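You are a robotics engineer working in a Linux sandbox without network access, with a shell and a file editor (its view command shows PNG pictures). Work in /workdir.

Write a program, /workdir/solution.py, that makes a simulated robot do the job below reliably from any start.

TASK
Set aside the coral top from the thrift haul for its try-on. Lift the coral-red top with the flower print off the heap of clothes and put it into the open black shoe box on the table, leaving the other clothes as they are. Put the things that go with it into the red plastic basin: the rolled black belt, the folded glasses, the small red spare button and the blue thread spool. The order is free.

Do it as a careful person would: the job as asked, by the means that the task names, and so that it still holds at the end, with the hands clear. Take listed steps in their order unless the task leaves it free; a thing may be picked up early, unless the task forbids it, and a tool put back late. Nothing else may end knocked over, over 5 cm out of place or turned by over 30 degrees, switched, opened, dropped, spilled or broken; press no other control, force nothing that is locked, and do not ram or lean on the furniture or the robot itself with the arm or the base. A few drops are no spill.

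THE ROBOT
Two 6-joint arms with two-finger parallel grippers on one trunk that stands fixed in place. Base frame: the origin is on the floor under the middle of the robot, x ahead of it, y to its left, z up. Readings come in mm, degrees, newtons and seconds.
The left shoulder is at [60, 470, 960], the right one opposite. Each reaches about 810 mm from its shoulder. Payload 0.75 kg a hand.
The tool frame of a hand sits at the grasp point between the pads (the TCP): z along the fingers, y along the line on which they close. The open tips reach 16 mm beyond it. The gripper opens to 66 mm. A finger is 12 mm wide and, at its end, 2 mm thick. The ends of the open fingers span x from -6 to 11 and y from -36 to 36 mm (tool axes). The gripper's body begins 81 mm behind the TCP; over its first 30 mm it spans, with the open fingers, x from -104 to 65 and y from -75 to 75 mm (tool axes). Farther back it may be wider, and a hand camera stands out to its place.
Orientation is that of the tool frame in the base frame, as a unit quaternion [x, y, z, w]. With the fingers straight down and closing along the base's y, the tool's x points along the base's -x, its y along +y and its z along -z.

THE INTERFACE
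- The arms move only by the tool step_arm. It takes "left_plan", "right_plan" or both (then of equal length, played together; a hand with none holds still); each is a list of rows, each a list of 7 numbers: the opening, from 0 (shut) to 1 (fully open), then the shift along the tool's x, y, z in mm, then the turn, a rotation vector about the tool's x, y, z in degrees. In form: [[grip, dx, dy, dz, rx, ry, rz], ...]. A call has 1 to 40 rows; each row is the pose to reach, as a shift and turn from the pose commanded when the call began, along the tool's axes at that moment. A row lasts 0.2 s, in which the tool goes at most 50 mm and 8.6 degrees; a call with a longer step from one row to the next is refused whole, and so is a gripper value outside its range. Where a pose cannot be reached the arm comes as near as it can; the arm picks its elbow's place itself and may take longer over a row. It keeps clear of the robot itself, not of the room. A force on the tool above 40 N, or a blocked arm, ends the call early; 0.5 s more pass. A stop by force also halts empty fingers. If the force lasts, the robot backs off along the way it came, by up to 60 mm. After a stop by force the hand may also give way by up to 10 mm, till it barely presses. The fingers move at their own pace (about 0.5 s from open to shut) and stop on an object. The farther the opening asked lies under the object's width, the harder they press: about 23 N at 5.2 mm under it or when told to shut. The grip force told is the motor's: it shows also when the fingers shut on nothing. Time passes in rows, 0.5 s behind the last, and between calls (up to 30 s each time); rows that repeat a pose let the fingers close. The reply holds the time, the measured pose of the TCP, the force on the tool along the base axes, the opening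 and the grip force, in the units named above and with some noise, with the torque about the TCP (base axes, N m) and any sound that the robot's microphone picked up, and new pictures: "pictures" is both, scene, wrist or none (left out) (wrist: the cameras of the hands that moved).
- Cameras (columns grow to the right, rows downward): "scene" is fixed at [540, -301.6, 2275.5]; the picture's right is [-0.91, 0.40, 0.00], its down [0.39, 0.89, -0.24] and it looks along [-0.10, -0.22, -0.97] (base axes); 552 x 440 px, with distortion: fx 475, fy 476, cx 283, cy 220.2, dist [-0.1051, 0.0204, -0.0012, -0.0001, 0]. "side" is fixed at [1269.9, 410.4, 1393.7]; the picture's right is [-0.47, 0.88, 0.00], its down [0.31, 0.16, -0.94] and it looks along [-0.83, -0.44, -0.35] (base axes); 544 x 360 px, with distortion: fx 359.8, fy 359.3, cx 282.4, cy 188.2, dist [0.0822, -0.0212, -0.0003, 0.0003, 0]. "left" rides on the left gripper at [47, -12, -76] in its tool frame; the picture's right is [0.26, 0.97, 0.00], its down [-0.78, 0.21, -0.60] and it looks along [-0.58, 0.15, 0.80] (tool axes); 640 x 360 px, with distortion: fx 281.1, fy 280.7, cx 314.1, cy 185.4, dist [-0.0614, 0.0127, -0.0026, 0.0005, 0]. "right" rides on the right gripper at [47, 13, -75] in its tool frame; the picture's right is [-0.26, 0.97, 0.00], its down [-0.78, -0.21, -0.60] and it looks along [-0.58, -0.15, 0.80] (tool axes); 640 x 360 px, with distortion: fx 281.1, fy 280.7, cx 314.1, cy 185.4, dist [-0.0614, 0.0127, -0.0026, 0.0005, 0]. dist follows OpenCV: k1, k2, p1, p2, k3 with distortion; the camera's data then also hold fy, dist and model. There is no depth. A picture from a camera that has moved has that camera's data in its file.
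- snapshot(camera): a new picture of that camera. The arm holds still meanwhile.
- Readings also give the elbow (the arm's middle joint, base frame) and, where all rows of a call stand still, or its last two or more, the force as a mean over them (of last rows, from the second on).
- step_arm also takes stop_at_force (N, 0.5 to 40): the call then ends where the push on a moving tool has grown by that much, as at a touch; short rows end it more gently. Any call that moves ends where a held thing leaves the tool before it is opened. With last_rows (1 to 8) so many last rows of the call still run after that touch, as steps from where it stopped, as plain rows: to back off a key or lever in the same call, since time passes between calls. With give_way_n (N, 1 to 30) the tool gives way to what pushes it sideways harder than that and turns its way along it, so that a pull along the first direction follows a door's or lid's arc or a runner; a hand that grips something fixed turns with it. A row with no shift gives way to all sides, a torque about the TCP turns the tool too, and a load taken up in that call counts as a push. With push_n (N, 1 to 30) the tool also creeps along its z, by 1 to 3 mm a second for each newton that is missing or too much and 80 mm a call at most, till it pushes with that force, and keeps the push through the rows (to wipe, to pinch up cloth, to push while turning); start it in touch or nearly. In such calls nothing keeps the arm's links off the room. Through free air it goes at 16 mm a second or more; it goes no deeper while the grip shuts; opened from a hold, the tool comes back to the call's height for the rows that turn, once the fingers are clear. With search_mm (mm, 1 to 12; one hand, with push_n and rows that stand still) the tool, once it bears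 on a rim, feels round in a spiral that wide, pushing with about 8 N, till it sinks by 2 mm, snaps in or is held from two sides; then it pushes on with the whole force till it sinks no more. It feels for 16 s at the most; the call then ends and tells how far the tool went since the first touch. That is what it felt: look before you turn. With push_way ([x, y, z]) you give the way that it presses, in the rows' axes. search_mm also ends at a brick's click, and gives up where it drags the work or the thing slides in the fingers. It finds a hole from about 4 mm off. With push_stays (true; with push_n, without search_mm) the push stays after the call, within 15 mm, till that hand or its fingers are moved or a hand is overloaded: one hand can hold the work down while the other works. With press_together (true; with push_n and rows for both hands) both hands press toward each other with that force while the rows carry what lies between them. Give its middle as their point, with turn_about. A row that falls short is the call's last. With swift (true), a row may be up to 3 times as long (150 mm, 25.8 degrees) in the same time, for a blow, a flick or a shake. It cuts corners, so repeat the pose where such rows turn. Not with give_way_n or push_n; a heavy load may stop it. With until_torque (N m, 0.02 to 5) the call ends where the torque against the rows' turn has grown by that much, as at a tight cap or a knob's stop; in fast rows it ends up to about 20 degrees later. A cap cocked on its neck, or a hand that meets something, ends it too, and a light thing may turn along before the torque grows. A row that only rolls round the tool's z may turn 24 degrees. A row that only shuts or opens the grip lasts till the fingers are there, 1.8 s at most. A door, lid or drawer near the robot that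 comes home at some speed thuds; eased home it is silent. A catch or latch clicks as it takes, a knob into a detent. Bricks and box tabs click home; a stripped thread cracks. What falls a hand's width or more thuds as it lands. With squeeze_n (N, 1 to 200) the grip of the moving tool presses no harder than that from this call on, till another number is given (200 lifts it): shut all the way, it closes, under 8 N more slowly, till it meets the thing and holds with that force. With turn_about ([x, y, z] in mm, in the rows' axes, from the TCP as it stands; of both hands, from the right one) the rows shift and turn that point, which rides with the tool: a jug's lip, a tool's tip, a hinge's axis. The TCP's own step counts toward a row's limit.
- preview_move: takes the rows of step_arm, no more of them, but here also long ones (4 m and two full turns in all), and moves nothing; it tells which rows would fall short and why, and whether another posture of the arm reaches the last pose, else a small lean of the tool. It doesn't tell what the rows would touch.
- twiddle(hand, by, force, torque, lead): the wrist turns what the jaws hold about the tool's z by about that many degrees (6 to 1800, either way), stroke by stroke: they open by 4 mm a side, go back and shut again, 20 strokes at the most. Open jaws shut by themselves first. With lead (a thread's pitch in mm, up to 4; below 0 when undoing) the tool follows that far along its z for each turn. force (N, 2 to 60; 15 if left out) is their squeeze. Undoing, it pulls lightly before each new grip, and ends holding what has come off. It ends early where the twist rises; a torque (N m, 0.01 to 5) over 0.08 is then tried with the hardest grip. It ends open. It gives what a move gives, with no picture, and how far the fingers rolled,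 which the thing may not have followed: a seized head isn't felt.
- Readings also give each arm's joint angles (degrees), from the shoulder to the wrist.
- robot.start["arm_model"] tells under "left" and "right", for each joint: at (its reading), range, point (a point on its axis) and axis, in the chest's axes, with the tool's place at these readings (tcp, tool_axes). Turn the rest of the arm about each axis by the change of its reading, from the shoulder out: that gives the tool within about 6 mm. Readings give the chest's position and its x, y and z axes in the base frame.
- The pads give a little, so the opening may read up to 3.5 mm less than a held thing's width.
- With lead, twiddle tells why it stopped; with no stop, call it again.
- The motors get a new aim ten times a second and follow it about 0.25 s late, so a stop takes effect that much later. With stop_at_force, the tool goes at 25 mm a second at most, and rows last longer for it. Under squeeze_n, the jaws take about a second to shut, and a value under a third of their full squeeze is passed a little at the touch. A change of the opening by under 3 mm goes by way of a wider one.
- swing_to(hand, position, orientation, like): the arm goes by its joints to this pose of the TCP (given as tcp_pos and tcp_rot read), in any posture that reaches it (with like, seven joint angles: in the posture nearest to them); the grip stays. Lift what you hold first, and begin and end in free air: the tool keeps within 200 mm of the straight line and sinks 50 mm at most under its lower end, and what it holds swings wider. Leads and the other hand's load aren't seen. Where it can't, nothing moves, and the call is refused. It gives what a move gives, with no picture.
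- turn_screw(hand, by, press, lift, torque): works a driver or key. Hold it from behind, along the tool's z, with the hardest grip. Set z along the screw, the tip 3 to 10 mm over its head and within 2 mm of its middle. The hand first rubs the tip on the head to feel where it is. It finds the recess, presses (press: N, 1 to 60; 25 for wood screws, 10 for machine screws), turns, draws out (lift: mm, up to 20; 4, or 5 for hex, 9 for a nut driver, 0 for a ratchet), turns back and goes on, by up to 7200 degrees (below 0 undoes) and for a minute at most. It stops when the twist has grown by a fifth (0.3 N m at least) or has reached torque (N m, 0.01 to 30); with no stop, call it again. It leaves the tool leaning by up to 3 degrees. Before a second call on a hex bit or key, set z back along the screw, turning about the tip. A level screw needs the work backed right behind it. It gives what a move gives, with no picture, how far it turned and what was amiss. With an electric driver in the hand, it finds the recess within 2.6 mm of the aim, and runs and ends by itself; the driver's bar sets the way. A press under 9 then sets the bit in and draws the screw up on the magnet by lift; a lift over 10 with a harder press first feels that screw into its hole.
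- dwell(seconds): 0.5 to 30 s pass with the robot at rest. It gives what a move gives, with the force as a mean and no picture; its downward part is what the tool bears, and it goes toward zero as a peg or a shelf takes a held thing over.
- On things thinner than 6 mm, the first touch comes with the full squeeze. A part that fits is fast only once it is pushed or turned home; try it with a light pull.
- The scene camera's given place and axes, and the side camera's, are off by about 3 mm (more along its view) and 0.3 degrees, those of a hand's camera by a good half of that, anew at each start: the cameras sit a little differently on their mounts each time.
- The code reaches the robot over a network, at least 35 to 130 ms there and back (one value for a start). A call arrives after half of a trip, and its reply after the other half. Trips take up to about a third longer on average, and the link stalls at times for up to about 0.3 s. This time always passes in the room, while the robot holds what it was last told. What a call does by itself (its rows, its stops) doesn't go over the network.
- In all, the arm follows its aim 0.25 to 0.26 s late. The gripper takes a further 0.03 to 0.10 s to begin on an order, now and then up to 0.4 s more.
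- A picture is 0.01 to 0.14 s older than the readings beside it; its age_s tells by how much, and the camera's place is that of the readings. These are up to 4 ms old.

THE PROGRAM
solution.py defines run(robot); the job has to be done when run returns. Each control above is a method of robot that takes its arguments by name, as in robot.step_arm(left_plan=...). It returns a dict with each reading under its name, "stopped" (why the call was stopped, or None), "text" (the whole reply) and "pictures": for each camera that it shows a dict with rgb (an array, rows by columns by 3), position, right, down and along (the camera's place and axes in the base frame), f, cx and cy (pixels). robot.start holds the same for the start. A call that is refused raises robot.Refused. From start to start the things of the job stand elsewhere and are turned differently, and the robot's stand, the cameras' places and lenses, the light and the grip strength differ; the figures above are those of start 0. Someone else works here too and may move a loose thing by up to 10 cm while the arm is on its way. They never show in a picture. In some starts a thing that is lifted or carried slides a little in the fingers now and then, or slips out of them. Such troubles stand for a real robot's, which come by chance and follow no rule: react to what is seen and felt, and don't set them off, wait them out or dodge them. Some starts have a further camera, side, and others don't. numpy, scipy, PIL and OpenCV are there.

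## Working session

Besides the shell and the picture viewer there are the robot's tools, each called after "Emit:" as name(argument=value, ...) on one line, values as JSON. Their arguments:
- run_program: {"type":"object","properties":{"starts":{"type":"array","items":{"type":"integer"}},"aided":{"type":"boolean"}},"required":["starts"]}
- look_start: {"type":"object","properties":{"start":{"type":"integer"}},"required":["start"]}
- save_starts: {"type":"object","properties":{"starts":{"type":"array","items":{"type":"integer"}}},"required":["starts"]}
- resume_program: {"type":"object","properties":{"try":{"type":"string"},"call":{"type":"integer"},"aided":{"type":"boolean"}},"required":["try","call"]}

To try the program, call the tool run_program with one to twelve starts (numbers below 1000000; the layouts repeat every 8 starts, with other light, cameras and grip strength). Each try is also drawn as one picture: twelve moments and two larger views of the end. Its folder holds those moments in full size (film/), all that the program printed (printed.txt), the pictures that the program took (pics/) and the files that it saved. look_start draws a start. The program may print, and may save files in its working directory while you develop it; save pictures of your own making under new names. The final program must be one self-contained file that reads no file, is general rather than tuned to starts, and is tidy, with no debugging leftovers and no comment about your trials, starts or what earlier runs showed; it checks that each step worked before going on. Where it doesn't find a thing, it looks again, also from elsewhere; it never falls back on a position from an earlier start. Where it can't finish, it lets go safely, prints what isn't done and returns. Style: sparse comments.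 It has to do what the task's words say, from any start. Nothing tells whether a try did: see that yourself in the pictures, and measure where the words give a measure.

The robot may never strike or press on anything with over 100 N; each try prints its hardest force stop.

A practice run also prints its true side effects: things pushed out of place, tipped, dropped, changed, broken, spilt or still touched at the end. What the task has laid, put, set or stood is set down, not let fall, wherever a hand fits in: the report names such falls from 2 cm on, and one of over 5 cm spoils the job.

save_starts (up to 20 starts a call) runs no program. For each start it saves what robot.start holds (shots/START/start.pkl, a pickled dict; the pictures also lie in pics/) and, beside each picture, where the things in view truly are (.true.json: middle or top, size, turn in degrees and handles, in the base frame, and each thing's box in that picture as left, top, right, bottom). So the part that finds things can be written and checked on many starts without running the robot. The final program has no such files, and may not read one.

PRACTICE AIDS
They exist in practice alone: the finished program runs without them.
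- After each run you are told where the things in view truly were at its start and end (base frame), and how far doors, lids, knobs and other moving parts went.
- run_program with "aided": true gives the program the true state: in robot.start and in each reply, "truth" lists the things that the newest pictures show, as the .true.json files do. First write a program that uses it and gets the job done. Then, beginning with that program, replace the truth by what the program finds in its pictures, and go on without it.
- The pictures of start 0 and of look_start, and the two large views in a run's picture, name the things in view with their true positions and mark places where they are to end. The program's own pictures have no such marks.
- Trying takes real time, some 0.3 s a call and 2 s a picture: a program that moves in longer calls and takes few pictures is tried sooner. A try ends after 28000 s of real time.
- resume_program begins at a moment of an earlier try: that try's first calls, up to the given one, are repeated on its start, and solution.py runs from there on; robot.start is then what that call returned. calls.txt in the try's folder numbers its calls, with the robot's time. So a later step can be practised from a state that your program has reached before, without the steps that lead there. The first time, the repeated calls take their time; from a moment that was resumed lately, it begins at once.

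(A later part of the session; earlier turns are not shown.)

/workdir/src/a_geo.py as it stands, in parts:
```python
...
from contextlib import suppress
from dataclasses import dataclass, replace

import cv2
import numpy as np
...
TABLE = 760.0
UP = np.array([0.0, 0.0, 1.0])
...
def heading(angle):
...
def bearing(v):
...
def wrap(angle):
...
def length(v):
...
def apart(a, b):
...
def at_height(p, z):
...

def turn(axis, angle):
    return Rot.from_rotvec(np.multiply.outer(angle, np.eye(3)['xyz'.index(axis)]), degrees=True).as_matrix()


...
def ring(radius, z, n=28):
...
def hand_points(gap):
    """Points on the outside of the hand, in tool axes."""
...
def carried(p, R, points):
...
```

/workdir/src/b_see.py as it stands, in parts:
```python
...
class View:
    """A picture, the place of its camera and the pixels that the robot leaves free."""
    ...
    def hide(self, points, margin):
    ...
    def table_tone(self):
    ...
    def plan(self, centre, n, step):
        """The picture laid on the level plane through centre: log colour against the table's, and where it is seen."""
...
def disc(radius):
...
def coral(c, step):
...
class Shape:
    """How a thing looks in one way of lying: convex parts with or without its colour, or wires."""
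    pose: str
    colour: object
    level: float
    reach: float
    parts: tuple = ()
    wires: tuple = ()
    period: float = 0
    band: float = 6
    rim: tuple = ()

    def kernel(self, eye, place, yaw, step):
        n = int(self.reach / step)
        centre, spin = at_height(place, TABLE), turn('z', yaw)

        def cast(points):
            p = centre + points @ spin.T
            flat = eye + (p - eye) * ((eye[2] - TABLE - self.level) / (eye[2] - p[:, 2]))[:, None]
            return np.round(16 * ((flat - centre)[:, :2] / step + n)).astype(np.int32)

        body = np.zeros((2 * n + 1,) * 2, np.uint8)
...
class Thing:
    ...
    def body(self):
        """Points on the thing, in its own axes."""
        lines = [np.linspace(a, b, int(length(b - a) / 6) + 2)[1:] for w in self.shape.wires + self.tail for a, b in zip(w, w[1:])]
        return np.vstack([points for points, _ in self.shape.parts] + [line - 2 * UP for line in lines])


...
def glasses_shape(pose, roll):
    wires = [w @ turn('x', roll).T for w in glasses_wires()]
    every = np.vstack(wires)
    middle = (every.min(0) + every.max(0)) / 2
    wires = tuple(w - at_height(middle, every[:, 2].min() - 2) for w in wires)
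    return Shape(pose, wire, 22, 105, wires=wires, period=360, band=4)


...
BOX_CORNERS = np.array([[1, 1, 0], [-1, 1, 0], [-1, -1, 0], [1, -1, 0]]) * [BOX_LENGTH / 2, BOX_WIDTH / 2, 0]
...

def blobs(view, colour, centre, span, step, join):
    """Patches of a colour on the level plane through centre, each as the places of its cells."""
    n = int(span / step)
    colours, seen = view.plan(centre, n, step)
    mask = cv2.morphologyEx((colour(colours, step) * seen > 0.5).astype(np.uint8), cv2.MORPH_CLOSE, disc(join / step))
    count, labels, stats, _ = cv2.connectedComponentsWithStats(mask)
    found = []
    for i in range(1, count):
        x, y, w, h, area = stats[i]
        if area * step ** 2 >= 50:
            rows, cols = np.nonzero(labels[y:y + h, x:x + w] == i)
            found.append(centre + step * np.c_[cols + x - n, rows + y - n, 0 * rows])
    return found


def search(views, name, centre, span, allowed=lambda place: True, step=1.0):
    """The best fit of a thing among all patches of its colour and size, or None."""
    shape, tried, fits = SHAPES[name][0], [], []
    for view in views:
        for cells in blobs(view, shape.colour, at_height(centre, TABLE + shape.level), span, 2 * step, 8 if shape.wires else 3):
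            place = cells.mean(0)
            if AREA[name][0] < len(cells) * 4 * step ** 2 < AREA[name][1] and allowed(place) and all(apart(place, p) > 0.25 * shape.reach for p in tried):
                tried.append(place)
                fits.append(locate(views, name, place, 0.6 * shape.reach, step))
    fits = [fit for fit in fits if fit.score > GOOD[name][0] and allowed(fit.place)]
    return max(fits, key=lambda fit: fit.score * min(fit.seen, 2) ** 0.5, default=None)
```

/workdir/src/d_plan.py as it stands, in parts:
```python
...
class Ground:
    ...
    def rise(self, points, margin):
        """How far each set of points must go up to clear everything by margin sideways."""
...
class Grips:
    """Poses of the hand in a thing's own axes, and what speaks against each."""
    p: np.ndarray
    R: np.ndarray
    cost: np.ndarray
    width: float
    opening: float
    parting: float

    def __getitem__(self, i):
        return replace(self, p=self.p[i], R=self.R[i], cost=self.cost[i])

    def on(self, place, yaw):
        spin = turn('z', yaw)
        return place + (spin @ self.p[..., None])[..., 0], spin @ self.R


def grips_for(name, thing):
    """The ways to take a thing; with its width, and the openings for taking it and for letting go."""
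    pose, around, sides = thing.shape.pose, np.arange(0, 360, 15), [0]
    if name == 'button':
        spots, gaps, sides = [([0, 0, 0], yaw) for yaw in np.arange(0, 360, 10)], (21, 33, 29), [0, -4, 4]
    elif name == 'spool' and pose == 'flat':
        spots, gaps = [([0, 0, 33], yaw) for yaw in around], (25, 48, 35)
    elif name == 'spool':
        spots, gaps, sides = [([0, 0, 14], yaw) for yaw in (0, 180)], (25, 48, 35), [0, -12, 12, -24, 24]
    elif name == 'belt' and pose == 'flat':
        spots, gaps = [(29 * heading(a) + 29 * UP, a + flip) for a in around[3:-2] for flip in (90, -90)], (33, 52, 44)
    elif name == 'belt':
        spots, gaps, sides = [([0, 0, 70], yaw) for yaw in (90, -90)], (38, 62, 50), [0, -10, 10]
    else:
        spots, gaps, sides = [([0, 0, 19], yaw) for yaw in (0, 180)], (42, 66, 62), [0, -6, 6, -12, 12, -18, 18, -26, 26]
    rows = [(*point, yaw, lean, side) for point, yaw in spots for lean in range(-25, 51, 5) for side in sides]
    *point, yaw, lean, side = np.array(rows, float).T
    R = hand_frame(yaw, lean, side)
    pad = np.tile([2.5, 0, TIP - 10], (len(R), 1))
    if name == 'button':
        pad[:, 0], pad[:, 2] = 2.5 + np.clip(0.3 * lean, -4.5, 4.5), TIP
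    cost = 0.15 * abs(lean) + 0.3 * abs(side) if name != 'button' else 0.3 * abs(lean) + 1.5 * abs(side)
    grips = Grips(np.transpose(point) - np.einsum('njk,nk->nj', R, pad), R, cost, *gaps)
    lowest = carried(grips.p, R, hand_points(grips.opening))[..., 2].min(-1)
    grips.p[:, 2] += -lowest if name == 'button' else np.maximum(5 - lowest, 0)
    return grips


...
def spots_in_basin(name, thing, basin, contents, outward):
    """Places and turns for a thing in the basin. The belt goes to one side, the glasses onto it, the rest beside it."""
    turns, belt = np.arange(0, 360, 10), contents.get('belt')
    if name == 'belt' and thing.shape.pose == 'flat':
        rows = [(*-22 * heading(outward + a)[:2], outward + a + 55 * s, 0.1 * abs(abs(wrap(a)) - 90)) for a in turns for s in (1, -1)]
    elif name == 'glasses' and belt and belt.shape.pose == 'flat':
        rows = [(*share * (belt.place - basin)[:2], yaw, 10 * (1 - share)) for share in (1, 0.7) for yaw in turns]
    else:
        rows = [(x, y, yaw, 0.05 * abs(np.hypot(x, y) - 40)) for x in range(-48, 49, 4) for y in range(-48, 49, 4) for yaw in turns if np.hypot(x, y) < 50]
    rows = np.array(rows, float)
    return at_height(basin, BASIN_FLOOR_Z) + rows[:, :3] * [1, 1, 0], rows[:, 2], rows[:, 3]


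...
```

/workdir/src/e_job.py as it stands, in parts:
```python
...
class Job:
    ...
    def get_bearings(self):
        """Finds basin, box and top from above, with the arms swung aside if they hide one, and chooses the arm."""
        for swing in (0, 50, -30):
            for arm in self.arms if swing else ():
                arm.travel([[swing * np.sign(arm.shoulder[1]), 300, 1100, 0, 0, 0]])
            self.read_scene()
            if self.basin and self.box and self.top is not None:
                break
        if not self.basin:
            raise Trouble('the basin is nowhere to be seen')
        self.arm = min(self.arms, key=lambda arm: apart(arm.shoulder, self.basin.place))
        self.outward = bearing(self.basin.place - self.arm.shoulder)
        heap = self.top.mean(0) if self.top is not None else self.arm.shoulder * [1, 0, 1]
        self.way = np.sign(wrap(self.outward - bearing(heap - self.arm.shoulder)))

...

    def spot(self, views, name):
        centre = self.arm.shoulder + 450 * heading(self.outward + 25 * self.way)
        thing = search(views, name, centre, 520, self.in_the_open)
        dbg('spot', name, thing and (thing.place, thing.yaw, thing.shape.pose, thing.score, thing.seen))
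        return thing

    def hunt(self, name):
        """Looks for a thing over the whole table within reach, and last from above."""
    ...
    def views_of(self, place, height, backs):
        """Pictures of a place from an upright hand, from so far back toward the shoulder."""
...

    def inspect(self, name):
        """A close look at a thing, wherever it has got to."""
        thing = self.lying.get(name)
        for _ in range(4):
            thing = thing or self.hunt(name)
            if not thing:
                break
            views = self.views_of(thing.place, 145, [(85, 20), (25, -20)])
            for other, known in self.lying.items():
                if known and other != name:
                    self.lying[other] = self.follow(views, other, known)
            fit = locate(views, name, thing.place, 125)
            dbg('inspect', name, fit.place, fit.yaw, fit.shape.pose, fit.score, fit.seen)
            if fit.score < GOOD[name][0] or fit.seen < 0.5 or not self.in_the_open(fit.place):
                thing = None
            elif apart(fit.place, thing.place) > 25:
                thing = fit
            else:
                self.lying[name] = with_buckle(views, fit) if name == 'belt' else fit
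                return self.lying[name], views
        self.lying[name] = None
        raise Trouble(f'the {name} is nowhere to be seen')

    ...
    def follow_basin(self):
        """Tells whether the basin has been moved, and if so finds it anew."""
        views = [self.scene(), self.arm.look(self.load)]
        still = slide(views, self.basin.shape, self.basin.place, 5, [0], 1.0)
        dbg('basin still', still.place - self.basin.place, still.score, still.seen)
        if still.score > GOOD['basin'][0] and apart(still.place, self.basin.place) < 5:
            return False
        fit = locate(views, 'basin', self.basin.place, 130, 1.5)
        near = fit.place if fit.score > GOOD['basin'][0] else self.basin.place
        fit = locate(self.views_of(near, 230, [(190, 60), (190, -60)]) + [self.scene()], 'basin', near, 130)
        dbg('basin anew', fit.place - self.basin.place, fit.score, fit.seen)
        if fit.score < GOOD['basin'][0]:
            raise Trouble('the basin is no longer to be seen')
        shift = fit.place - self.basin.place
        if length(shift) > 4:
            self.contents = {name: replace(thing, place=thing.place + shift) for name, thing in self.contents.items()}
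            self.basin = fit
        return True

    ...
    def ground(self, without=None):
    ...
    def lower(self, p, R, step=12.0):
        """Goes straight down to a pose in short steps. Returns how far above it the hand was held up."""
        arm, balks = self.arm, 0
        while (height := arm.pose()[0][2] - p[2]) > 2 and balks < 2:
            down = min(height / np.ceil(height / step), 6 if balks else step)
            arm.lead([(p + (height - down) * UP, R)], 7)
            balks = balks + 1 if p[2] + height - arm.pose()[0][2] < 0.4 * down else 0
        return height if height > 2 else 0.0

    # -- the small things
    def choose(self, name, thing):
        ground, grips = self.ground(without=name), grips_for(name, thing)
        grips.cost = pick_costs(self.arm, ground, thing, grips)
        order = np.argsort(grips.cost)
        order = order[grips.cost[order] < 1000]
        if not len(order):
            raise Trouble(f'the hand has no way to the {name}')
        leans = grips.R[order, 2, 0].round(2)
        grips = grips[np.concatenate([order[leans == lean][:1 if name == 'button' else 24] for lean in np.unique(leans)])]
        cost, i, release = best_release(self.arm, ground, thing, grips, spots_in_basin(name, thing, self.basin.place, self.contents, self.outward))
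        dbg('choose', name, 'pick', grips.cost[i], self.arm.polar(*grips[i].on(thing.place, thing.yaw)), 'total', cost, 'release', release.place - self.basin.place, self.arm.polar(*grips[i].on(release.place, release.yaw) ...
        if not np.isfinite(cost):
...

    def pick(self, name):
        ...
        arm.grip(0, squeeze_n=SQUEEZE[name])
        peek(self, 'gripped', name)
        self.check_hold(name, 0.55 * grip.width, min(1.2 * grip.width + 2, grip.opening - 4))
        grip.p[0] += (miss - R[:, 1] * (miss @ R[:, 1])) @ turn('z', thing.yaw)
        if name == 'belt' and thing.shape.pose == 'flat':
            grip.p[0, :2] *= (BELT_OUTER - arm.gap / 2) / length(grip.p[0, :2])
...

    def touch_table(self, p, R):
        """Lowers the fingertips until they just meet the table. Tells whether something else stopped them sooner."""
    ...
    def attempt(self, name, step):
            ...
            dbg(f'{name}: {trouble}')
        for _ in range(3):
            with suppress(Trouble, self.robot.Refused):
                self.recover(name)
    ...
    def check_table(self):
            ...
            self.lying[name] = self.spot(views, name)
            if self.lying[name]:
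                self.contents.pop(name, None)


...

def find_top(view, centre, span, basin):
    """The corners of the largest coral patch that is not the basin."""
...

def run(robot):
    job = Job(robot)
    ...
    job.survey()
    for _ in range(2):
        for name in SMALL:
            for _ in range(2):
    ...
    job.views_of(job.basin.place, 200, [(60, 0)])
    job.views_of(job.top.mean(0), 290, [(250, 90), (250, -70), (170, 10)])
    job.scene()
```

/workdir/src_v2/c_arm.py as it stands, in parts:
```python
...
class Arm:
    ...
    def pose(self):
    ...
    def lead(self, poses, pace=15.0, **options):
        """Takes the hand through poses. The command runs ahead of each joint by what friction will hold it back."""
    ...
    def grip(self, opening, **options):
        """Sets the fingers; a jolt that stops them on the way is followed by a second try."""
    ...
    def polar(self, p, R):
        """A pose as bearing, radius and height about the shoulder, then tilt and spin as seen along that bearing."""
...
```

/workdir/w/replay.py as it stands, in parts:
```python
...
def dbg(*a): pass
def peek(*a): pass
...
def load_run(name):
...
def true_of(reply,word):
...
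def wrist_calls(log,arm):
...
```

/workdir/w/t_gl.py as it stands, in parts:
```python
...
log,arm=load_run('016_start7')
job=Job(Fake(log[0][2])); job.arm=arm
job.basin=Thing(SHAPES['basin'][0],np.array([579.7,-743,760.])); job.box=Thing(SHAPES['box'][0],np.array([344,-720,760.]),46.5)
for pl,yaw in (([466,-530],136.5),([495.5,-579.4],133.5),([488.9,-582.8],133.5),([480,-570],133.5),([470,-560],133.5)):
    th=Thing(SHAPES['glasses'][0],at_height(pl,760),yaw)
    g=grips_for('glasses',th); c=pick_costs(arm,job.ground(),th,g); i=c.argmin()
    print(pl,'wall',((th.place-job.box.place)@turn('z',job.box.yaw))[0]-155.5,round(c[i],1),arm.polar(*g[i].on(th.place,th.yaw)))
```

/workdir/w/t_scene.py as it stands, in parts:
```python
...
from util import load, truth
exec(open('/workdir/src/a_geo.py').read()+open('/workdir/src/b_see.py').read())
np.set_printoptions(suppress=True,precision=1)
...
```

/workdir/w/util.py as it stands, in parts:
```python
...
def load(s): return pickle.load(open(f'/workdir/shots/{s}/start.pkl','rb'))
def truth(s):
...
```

```bash
cd /workdir && python3 - <<'E'
p='src/b_see.py'; s=open(p).read()
s=s.replace('''    rim: tuple = ()

''','''    rim: tuple = ()
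    hull: tuple = ()

''')
s=s.replace('''        return np.vstack([points for points, _ in self.shape.parts] + [line - 2 * UP for line in lines])''',
'''        return np.vstack([points for points, _ in self.shape.parts] + [line - 2 * UP for line in lines] + list(self.shape.hull))''')
s=s.replace('''    return Shape(pose, wire, 22, 105, wires=wires, period=360, band=4)''',
'''    corners = tuple(np.array([x, y, 0]) * np.ptp(every, axis=0) / 2 for x in (-1, 1) for y in (-1, 1))
    return Shape(pose, wire, 22, 105, wires=wires, period=360, band=4, hull=corners)''')
open(p,'w').write(s)

p='src/d_plan.py'; s=open(p).read()
s=s.replace('''    """Poses of the hand in a thing's own axes, and what speaks against each."""
    p: np.ndarray
    R: np.ndarray
    cost: np.ndarray
''','''    """Poses of the hand in a thing's own axes, what speaks against each, and whether it will bear lifting."""
    p: np.ndarray
    R: np.ndarray
    cost: np.ndarray
    firm: np.ndarray
''')
s=s.replace("cost=self.cost[i])","cost=self.cost[i], firm=self.firm[i])")
s=s.replace('''        spots, gaps, sides = [([0, 0, 19], yaw) for yaw in (0, 180)], (42, 66, 62), [0, -6, 6, -12, 12, -18, 18, -26, 26]''',
'''        spots, gaps = [([0, y, 19], yaw) for y in (0, -8, 8) for yaw in (0, 180)], (42, 66, 62)
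        sides = [0, -6, 6, -12, 12, -18, 18, -25, 25]''')
s=s.replace('''    grips = Grips(np.transpose(point) - np.einsum('njk,nk->nj', R, pad), R, cost, *gaps)
''','''    # Glasses roll out of fingers that slant against the lean of the lenses.
    firm = (name != 'glasses') | ((point[1] == 0) & (R[:, 1, 2] < 0.15) & (R[:, 1, 2] > (-0.35 if pose == 'flat' else -0.15)))
    grips = Grips(np.transpose(point) - np.einsum('njk,nk->nj', R, pad), R, cost + 40 * ~firm, firm, *gaps)
''')
s=s.replace("yaw, 10 * (1 - share)) for share in (1, 0.7) for yaw in turns]","yaw, 3 * (1 - share)) for share in (0.7, 0.45, 0.2) for yaw in turns]")
open(p,'w').write(s)

p='src/e_job.py'; s=open(p).read()
s=s.replace('''    def spot(self, views, name):
''','''    def blank_vessels(self, views):
        for view in views:
            view.hide(self.basin.points(self.basin.body()), 4)
            if self.box:
                view.hide(self.box.points(np.vstack([BOX_CORNERS, self.box.body()])), 0)
        return views

    def spot(self, views, name):
''')
s=s.replace("thing = search(views, name, centre, 520","thing = search(self.blank_vessels(views), name, centre, 520")
s=s.replace("views = self.views_of(thing.place, 145, [(85, 20), (25, -20)])","views = self.blank_vessels(self.views_of(thing.place, 145, [(85, 20), (25, -20)]))")
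s=s.replace('''    def inspect(self, name):
        """A close look at a thing, wherever it has got to."""
        thing = self.lying.get(name)
        for _ in range(4):
            thing = thing or self.hunt(name)
''','''    def inspect(self, name, hunts=2):
        """A close look at a thing, wherever it has got to."""
        thing = self.lying.get(name)
        for _ in range(5):
            if not thing and hunts:
                thing, hunts = self.hunt(name), hunts - 1
''')
s=s.replace('''            if self.lying[name]:
                self.contents.pop(name, None)
''','''            if self.lying[name] and name in self.contents:
                with suppress(Trouble):
                    self.inspect(name, hunts=0)
                    del self.contents[name]
''')
s=s.replace('''self.basin.place, 5, [0], 1.0)''','''self.basin.place, 12, [0], 1.0)''')
s=s.replace('''apart(still.place, self.basin.place) < 5:''','''apart(still.place, self.basin.place) < (5 if still.seen > 0.8 else 9):''')
s=s.replace('''            balks = balks + 1 if p[2] + height - arm.pose()[0][2] < 0.4 * down else 0
        return height if height > 2 else 0.0''','''            balks = balks + 1 if p[2] + height - arm.pose()[0][2] < 0.4 * down else 0
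            balks += 2 * (arm.reply[arm.side + '_wrist_force'][2] > 15)
        return height if height > 2 else 0.0''')
s=s.replace('''        leans = grips.R[order, 2, 0].round(2)
''','''        if not grips.firm[order[0]]:
            dbg('choose', name, 'weak', grips.cost[order[0]], grips.p[order[0]], self.arm.polar(*grips[order[0]].on(thing.place, thing.yaw)))
            return grips[order[:1]]
        order = order[grips.firm[order]]
        leans = grips.R[order, 2, 0].round(2)
''')
s=s.replace('''        peek(self, 'gripped', name)
''','''        peek(self, 'gripped', name)
        if not grip.firm[0]:
            return self.drag(name, thing, grip)
''')
s=s.replace('''    def touch_table(self''','''    def drag(self, name, thing, grip):
        """Draws a thing away from what keeps the hand from a firm grip."""
        arm, ground, (p, R) = self.arm, self.ground(without=name), self.arm.pose()
        shifts = 45 * heading(bearing(-np.sign(R[2, 1]) * R[:, 1]) + np.array([0, 25, -25, 50, -50]))
        points = np.vstack([thing.points(thing.body()), carried(p, R, hand_points(grip.opening))])
        shift = shifts[ground.rise(points + shifts[:, None], 10).clip(3).argmin()]
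        arm.lead([(p + shift + UP, R)], 6)
        arm.grip(grip.opening)
        peek(self, 'dragged', name)
        self.lying[name] = replace(thing, place=thing.place + shift)
        arm.rise(60, 10)

    def touch_table(self''')
s=s.replace('''            for _ in range(2):
                if name not in job.contents:''','''            for _ in range(3):
                if name not in job.contents:''')
open(p,'w').write(s)
E
python3 - <<'E'
import re
s=open('/workdir/w/t_gl.py').read()
s=s.replace("round(c[i],1),","round(c[i],1),g.firm[i],g.p[i],").replace("([470,-560],133.5)","([470,-560],133.5),([462,-560],133.5),([458,-564],133.5),([500,-500],136)")
open('/workdir/w/t_gl.py','w').write(s)
E
python3 w/t_gl.py; d=runs/016_start; python3 w/mont.py /tmp/m.png 3 0.8 $(ls ${d}1/pics/*_left.png | tail -3) $(ls ${d}2/pics/*_left.png | tail -3) $(ls ${d}5/pics/*_right.png | tail -3)
```

```text
[466, -530] wall 66.30038872697267 45.7 False [-2.5 -9.9 31.2] [ -7.5 418.1 791.2 -14.6  10.6 -36. ]
[495.5, -579.4] wall 50.7733547819314 50.7 False [ -2.5 -10.5  34.5] [-13.2 456.8 794.5 -20.9  13.7 -33.3]
[488.9, -582.8] wall 43.76394172091085 56.7 False [ -2.5 -10.5  34.5] [-13.8 451.1 794.5 -21.   13.5 -32.7]
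[480, -570] wall 46.922377946193706 50.8 False [ -2.5 -10.5  34.5] [-12.4 439.6 794.5 -20.7  14.  -34.1]
[470, -560] wall 47.292575899379045 50.8 False [ -2.5 -10.5  34.5] [-11.4 427.7 794.5 -20.5  14.4 -35.1]
[462, -560] wall 41.78573929382901 59.1 False [ -1.  -10.5  35.7] [-11.5 418.7 795.7 -28.7   3.  -38.3]
[458, -564] wall 36.130823507004834 1021.2 True [-2.5  0.  25. ] [-13.5 411.  785.    0.   -0.  -33. ]
[500, -500] wall 111.46567543092891 0.3 True [-2.5  0.  25. ] [ -4.1 442.8 785.    0.   -0.  -39.9]
```

View /tmp/m.png

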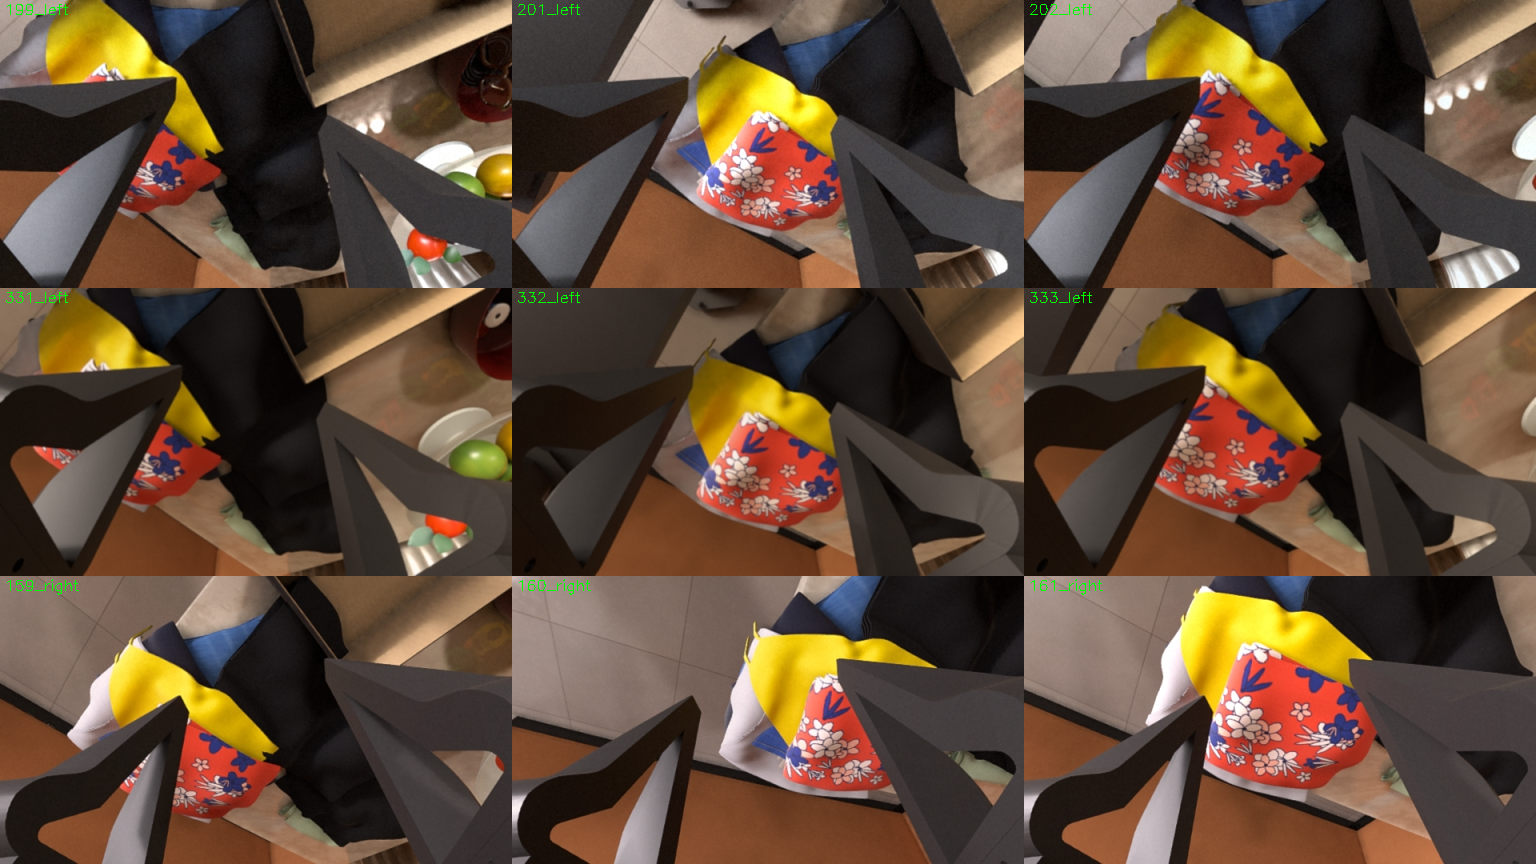

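```bash
cd /workdir && cat > w/t_rel.py <<'E'
import sys,time; sys.path.insert(0,'/workdir/w')
from replay import *
def relief(views, centre, n=70, step=3.0):
    heights, misfits, colours = np.arange(TABLE, TABLE + 165, 5.0), [], []
    for z in heights:
        plans, seen = map(np.array, zip(*(view.plan(at_height(centre, z), n, step) for view in views)))
        count = seen.sum(0)
        mean = (plans * seen[..., None]).sum(0) / count.clip(1)[..., None]
        spread = (abs(plans - mean).sum(-1) * seen).sum(0) / (count - 1).clip(1)
        misfits.append(cv2.GaussianBlur(np.where(count > 1, spread.clip(0, 1), 0.6), (0, 0), 3.5))
        colours.append(mean)
    best = np.argmin(misfits, 0)
    return heights[best], np.take_along_axis(np.array(colours), best[None, ..., None], 0)[0], np.min(misfits,0)
rows=[]
for run in sys.argv[1:]:
    log,arm=load_run(run); t=true_of(log[0][2],'coral'); c=np.array(t['centre'])
    idx=wrist_calls(log,arm)[-3:]
    views=[arm.view(log[i][2]) for i in idx]
    t0=time.time(); h,col,mis=relief(views,c); print(run,time.time()-t0,[v.eye for v in views])
    rgb=(np.exp(col)*(arm.tone+4)-4).clip(0,255).astype(np.uint8)[...,::-1]
    hm=cv2.applyColorMap(((h-760)/160*255).astype(np.uint8),cv2.COLORMAP_JET)
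    m=cv2.cvtColor((coral(col,3)*255).astype(np.uint8),cv2.COLOR_GRAY2BGR)
    mi=cv2.cvtColor((mis*255).astype(np.uint8),cv2.COLOR_GRAY2BGR)
    rows.append(np.vstack([rgb,hm,m,mi])[:, :])
cv2.imwrite('/tmp/m.png',cv2.resize(np.hstack(rows),None,fx=1.7,fy=1.7,interpolation=cv2.INTER_NEAREST))
E
python3 w/t_rel.py 016_start1 016_start2 016_start4 016_start5 016_start7 | cut -c1-200
```

```text
016_start1 0.3770744800567627 [array([ 379.4,  162.3, 1126.7]), array([ 264.7,   75. , 1125.4]), array([ 346.2,   84.8, 1124.1])]
016_start2 0.38779139518737793 [array([ 359.1,  129.5, 1125.1]), array([ 237.6,   52.5, 1124.8]), array([ 317.2,   58.1, 1122.3])]
016_start4 0.4355354309082031 [array([ 382.6,  163.3, 1127.4]), array([ 266.3,   77.7, 1123.7]), array([ 345.9,   89.2, 1138.8])]
016_start5 0.2647874355316162 [array([ 155.4, -760.2, 1123.5]), array([  15.1, -772.9, 1128.3]), array([  84. , -858.9, 1122.8])]
016_start7 0.2864420413970947 [array([ 147.2, -767.2, 1119.4]), array([   7.5, -774.8, 1120.2]), array([  77.7, -859.1, 1118.5])]
```

View /tmp/m.png

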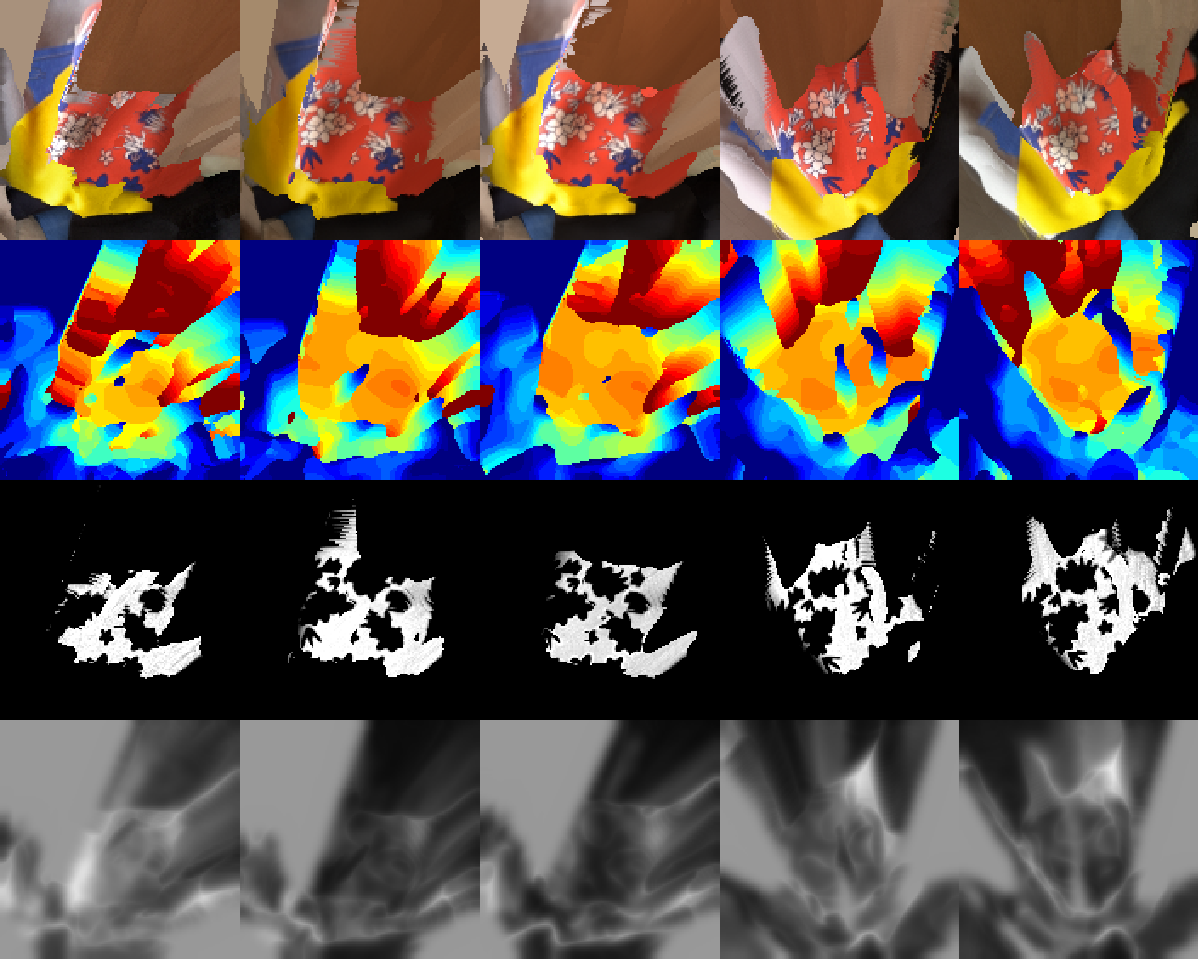

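```bash
cd /workdir && python3 - <<'E'
p='src/b_see.py'; s=open(p).read()
s=s.replace('''def blobs(view, colour, centre, span, step, join):
    """Patches of a colour on the level plane through centre, each as the places of its cells."""
    n = int(span / step)
    colours, seen = view.plan(centre, n, step)
    mask = cv2.morphologyEx((colour(colours, step) * seen > 0.5).astype(np.uint8), cv2.MORPH_CLOSE, disc(join / step))
''','''def blobs(views, colour, centre, span, step, join):
    """Patches on the level plane through centre that have a colour in all views of them, each as the places of its cells."""
    n = int(span / step)
    least = np.min([np.where(seen > 0, colour(colours, step), 2) for colours, seen in (view.plan(centre, n, step) for view in views)], 0)
    mask = cv2.morphologyEx(((least > 0.5) & (least < 2)).astype(np.uint8), cv2.MORPH_CLOSE, disc(join / step))
''')
s=s.replace("blobs(view, shape.colour","blobs([view], shape.colour")
s+='''

def find_top(views, centre, span, step=3.0, least=6000):
    """The outline of the largest coral patch on the level plane through centre, anticlockwise, or None."""
    cells = max(blobs(views, coral, centre, span, step, 24), key=len, default=[])
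    if len(cells) * step ** 2 > least:
        return cells[cv2.convexHull(cells[:, :2].astype(np.float32), returnPoints=False)[:, 0]]


def print_height(views, place, span):
    """The height at which the views agree best on the print round a place, and how well."""
    heights, scores = np.arange(TABLE + 10, TABLE + 170, 4.0), []
    for z in heights:
        plans = [view.plan(at_height(place, z), int(span / 2), 2.0) for view in views]
        plans = [(c[..., 1] - cv2.GaussianBlur(c[..., 1], (0, 0), 5), seen > 0) for c, seen in plans]
        pairs = [(a[a_seen & b_seen], b[a_seen & b_seen]) for (a, a_seen), (b, b_seen) in combinations(plans, 2)]
        a, b = np.hstack(pairs)
        scores.append(a @ b / (length(a) * length(b) + 10))
    return heights[np.argmax(scores)], max(scores)


def find_fruit(view, basin, top):
    """The cells of the brightly coloured heap near the basin, which stands higher than it."""
    patches = blobs([view], fruit, at_height(basin, TABLE + 140), 480, 3.0, 24)
    patches = [cells for cells in patches if len(cells) * 9 > 2000 and (top is None or apart(cells.mean(0), middle_of(top)) > 300)]
    return [np.vstack(patches)] if patches else []
'''
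open(p,'w').write(s)
p='src/a_geo.py'; s=open(p).read()
s=s.replace("from dataclasses import dataclass, replace\n","from dataclasses import dataclass, replace\nfrom itertools import combinations\n")
s=s.replace('''def turn(axis''','''def middle_of(points):
    return (points.min(0) + points.max(0)) / 2


def turn(axis''')
open(p,'w').write(s)
p='src/e_job.py'; s=open(p).read()
a=s.index('def find_top'); b=s.index('def run(')
s=s[:a]+s[b:]
s=s.replace("self.top.mean(0)","middle_of(self.top)").replace("job.top.mean(0)","middle_of(job.top)")
open(p,'w').write(s)
E
cat > w/t_rel.py <<'E'
import sys,time; sys.path.insert(0,'/workdir/w')
from replay import *
rows=[]
for run in sys.argv[1:]:
    log,arm=load_run(run); t=true_of(log[0][2],'coral'); c=np.array(t['centre'])
    c2,c3=(np.array([26,-926,0.]),np.array([-92,-1085,0.])) if c[1]<-900 else (c+[-120,95,0],c+[-92,-100,0])
    e=at_height(c3-c2,0); e/=length(e); n=np.cross(UP,e)
    idx=wrist_calls(log,arm)[-3:]
    views=[arm.view(log[i][2]) for i in idx]
    sc=View(log[0][2]['pictures']['scene']); sc.tone=sc.table_tone()
    t0=time.time(); z,score=print_height(views,c,70); z2,s2=print_height(views,c2+65*e+40*n,40)
    def off(o):
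        P=np.vstack([np.linspace(a,b,30) for a,b in zip(o,np.roll(o,-1,0))])-c2
        return [round(float(((P@n)[abs(P@e-u)<5]).min()),0) if (abs(P@e-u)<5).any() else None for u in (30,65,100,150)]
    o=find_top(views,at_height(c,z-12),260); os_=find_top([sc],at_height(c,z-12),260); oa=find_top(views+[sc],at_height(c,z-12),260)
    print(run,round(time.time()-t0,1),z,round(score,2),z2,round(s2,2),'wrist',off(o),'scene',off(os_),'all',off(oa), cv2.contourArea(o[:,:2].astype(np.float32),True))
E
python3 w/t_rel.py 016_start1 016_start2 016_start4 016_start6 016_start5 016_start7 | cut -c1-200
```

```text
016_start1 0.2 870.0 0.79 870.0 0.75 wrist [4.0, 6.0, 8.0, 12.0] scene [3.0, 4.0, 6.0, 8.0] all [13.0, 13.0, 14.0, 14.0] 42538.5
016_start2 0.2 878.0 0.87 878.0 0.74 wrist [10.0, 12.0, 14.0, 16.0] scene [14.0, 15.0, 16.0, 17.0] all [14.0, 15.0, 16.0, 18.0] 43533.0
016_start4 0.3 878.0 0.86 878.0 0.76 wrist [16.0, 20.0, 24.0, 30.0] scene [14.0, 15.0, 15.0, 17.0] all [19.0, 23.0, 25.0, 30.0] 40500.0
016_start6 0.2 878.0 0.82 878.0 0.75 wrist [-4.0, -0.0, 5.0, 11.0] scene [7.0, 6.0, 6.0, 5.0] all [7.0, 8.0, 10.0, 12.0] 44923.5
016_start5 0.2 874.0 0.76 878.0 0.78 wrist [16.0, 15.0, 14.0, 13.0] scene [11.0, 10.0, 10.0, 9.0] all [19.0, 18.0, 16.0, 15.0] 45535.5
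016_start7 0.1 874.0 0.87 878.0 0.71 wrist [23.0, 22.0, 23.0, 25.0] scene [-1.0, -3.0, -2.0, -1.0] all [24.0, 25.0, 27.0, 29.0] 45135.0
```

```bash
cd /workdir && cat > w/t_top.py <<'E'
import sys,time; sys.path.insert(0,'/workdir/w')
from replay import *
from util import load,truth
def dims(o,e,n): return np.ptp(o@n),np.ptp(o@e)
def rect(o):
    (_,_),(w,h),a=cv2.minAreaRect(o[:,:2].astype(np.float32)); return (w,h,a) if w>h else (h,w,a+90)
out=[]
for s in range(40):
    st=load(s); T=truth(s); c=np.array(T['coral print fleece top']['centre'],float); yb=T['shoe box']['yaw']
    sc=View(st['pictures']['scene']); sc.tone=sc.table_tone()
    sc.hide(at_height(T['red plastic basin']['centre'],760)+ring(96,76),3)
    o=find_top([sc],at_height(c,865),330,least=15000)
    if o is None: out.append(f'{s}:none'); continue
    w,h,a=rect(o); out.append(f'{s}:{w:.0f}x{h:.0f}/{wrap(2*(a-yb-99))/2:.0f}')
print(' '.join(out))
for run in ['016_start1','016_start2','016_start4','016_start6','016_start5','016_start7']:
    log,arm=load_run(run); c=np.array(true_of(log[0][2],'coral')['centre']); yb=true_of(log[0][2],'shoe box')['yaw']
    views=[arm.view(log[i][2]) for i in wrist_calls(log,arm)[-3:]]
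    o=find_top(views,at_height(c,865),260); w,h,a=rect(o)
    n=heading(yb+99); e=heading(yb+9)
    print(run,f'{w:.0f}x{h:.0f}/{wrap(2*(a-yb-99))/2:.0f}',[ (print_height(views,c+d,35)[0],round(float(print_height(views,c+d,35)[1]),2)) for d in (-75*n+35*-e,-75*n,75*n,-65*e,65*e)])
E
python3 w/t_top.py | sed 's/np.float64//g'
```

```text
0:222x222/-89 1:231x209/3 2:225x218/2 3:235x219/1 4:225x213/2 5:227x223/-0 6:232x218/-0 7:237x221/3 8:225x215/2 9:225x214/3 10:221x217/2 11:239x215/2 12:224x215/-0 13:221x218/1 14:232x218/3 15:218x214/3 16:218x216/2 17:232x218/1 18:230x214/3 19:227x220/-1 20:233x216/1 21:216x216/2 22:234x215/1 23:231x218/1 24:213x213/1 25:232x219/0 26:226x209/3 27:217x212/-88 28:230x212/1 29:223x221/0 30:213x209/-87 31:241x216/3 32:236x221/2 33:224x210/3 34:234x219/1 35:238x211/3 36:225x212/2 37:215x215/0 38:226x216/2 39:224x223/1
016_start1 215x213/-86 [((870.0), 0.69), ((870.0), 0.59), ((870.0), 0.59), ((870.0), 0.78), ((866.0), 0.8)]
016_start2 222x220/-87 [((878.0), 0.69), ((874.0), 0.54), ((878.0), 0.68), ((874.0), 0.79), ((874.0), 0.83)]
016_start4 220x208/-84 [((878.0), 0.73), ((878.0), 0.52), ((878.0), 0.63), ((874.0), 0.81), ((870.0), 0.83)]
016_start6 230x224/7 [((878.0), 0.74), ((874.0), 0.54), ((878.0), 0.64), ((874.0), 0.81), ((870.0), 0.83)]
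016_start5 230x222/5 [((878.0), 0.81), ((878.0), 0.81), ((878.0), 0.64), ((878.0), 0.74), ((874.0), 0.78)]
016_start7 229x218/5 [((874.0), 0.68), ((874.0), 0.67), ((874.0), 0.7), ((874.0), 0.79), ((870.0), 0.8)]
```

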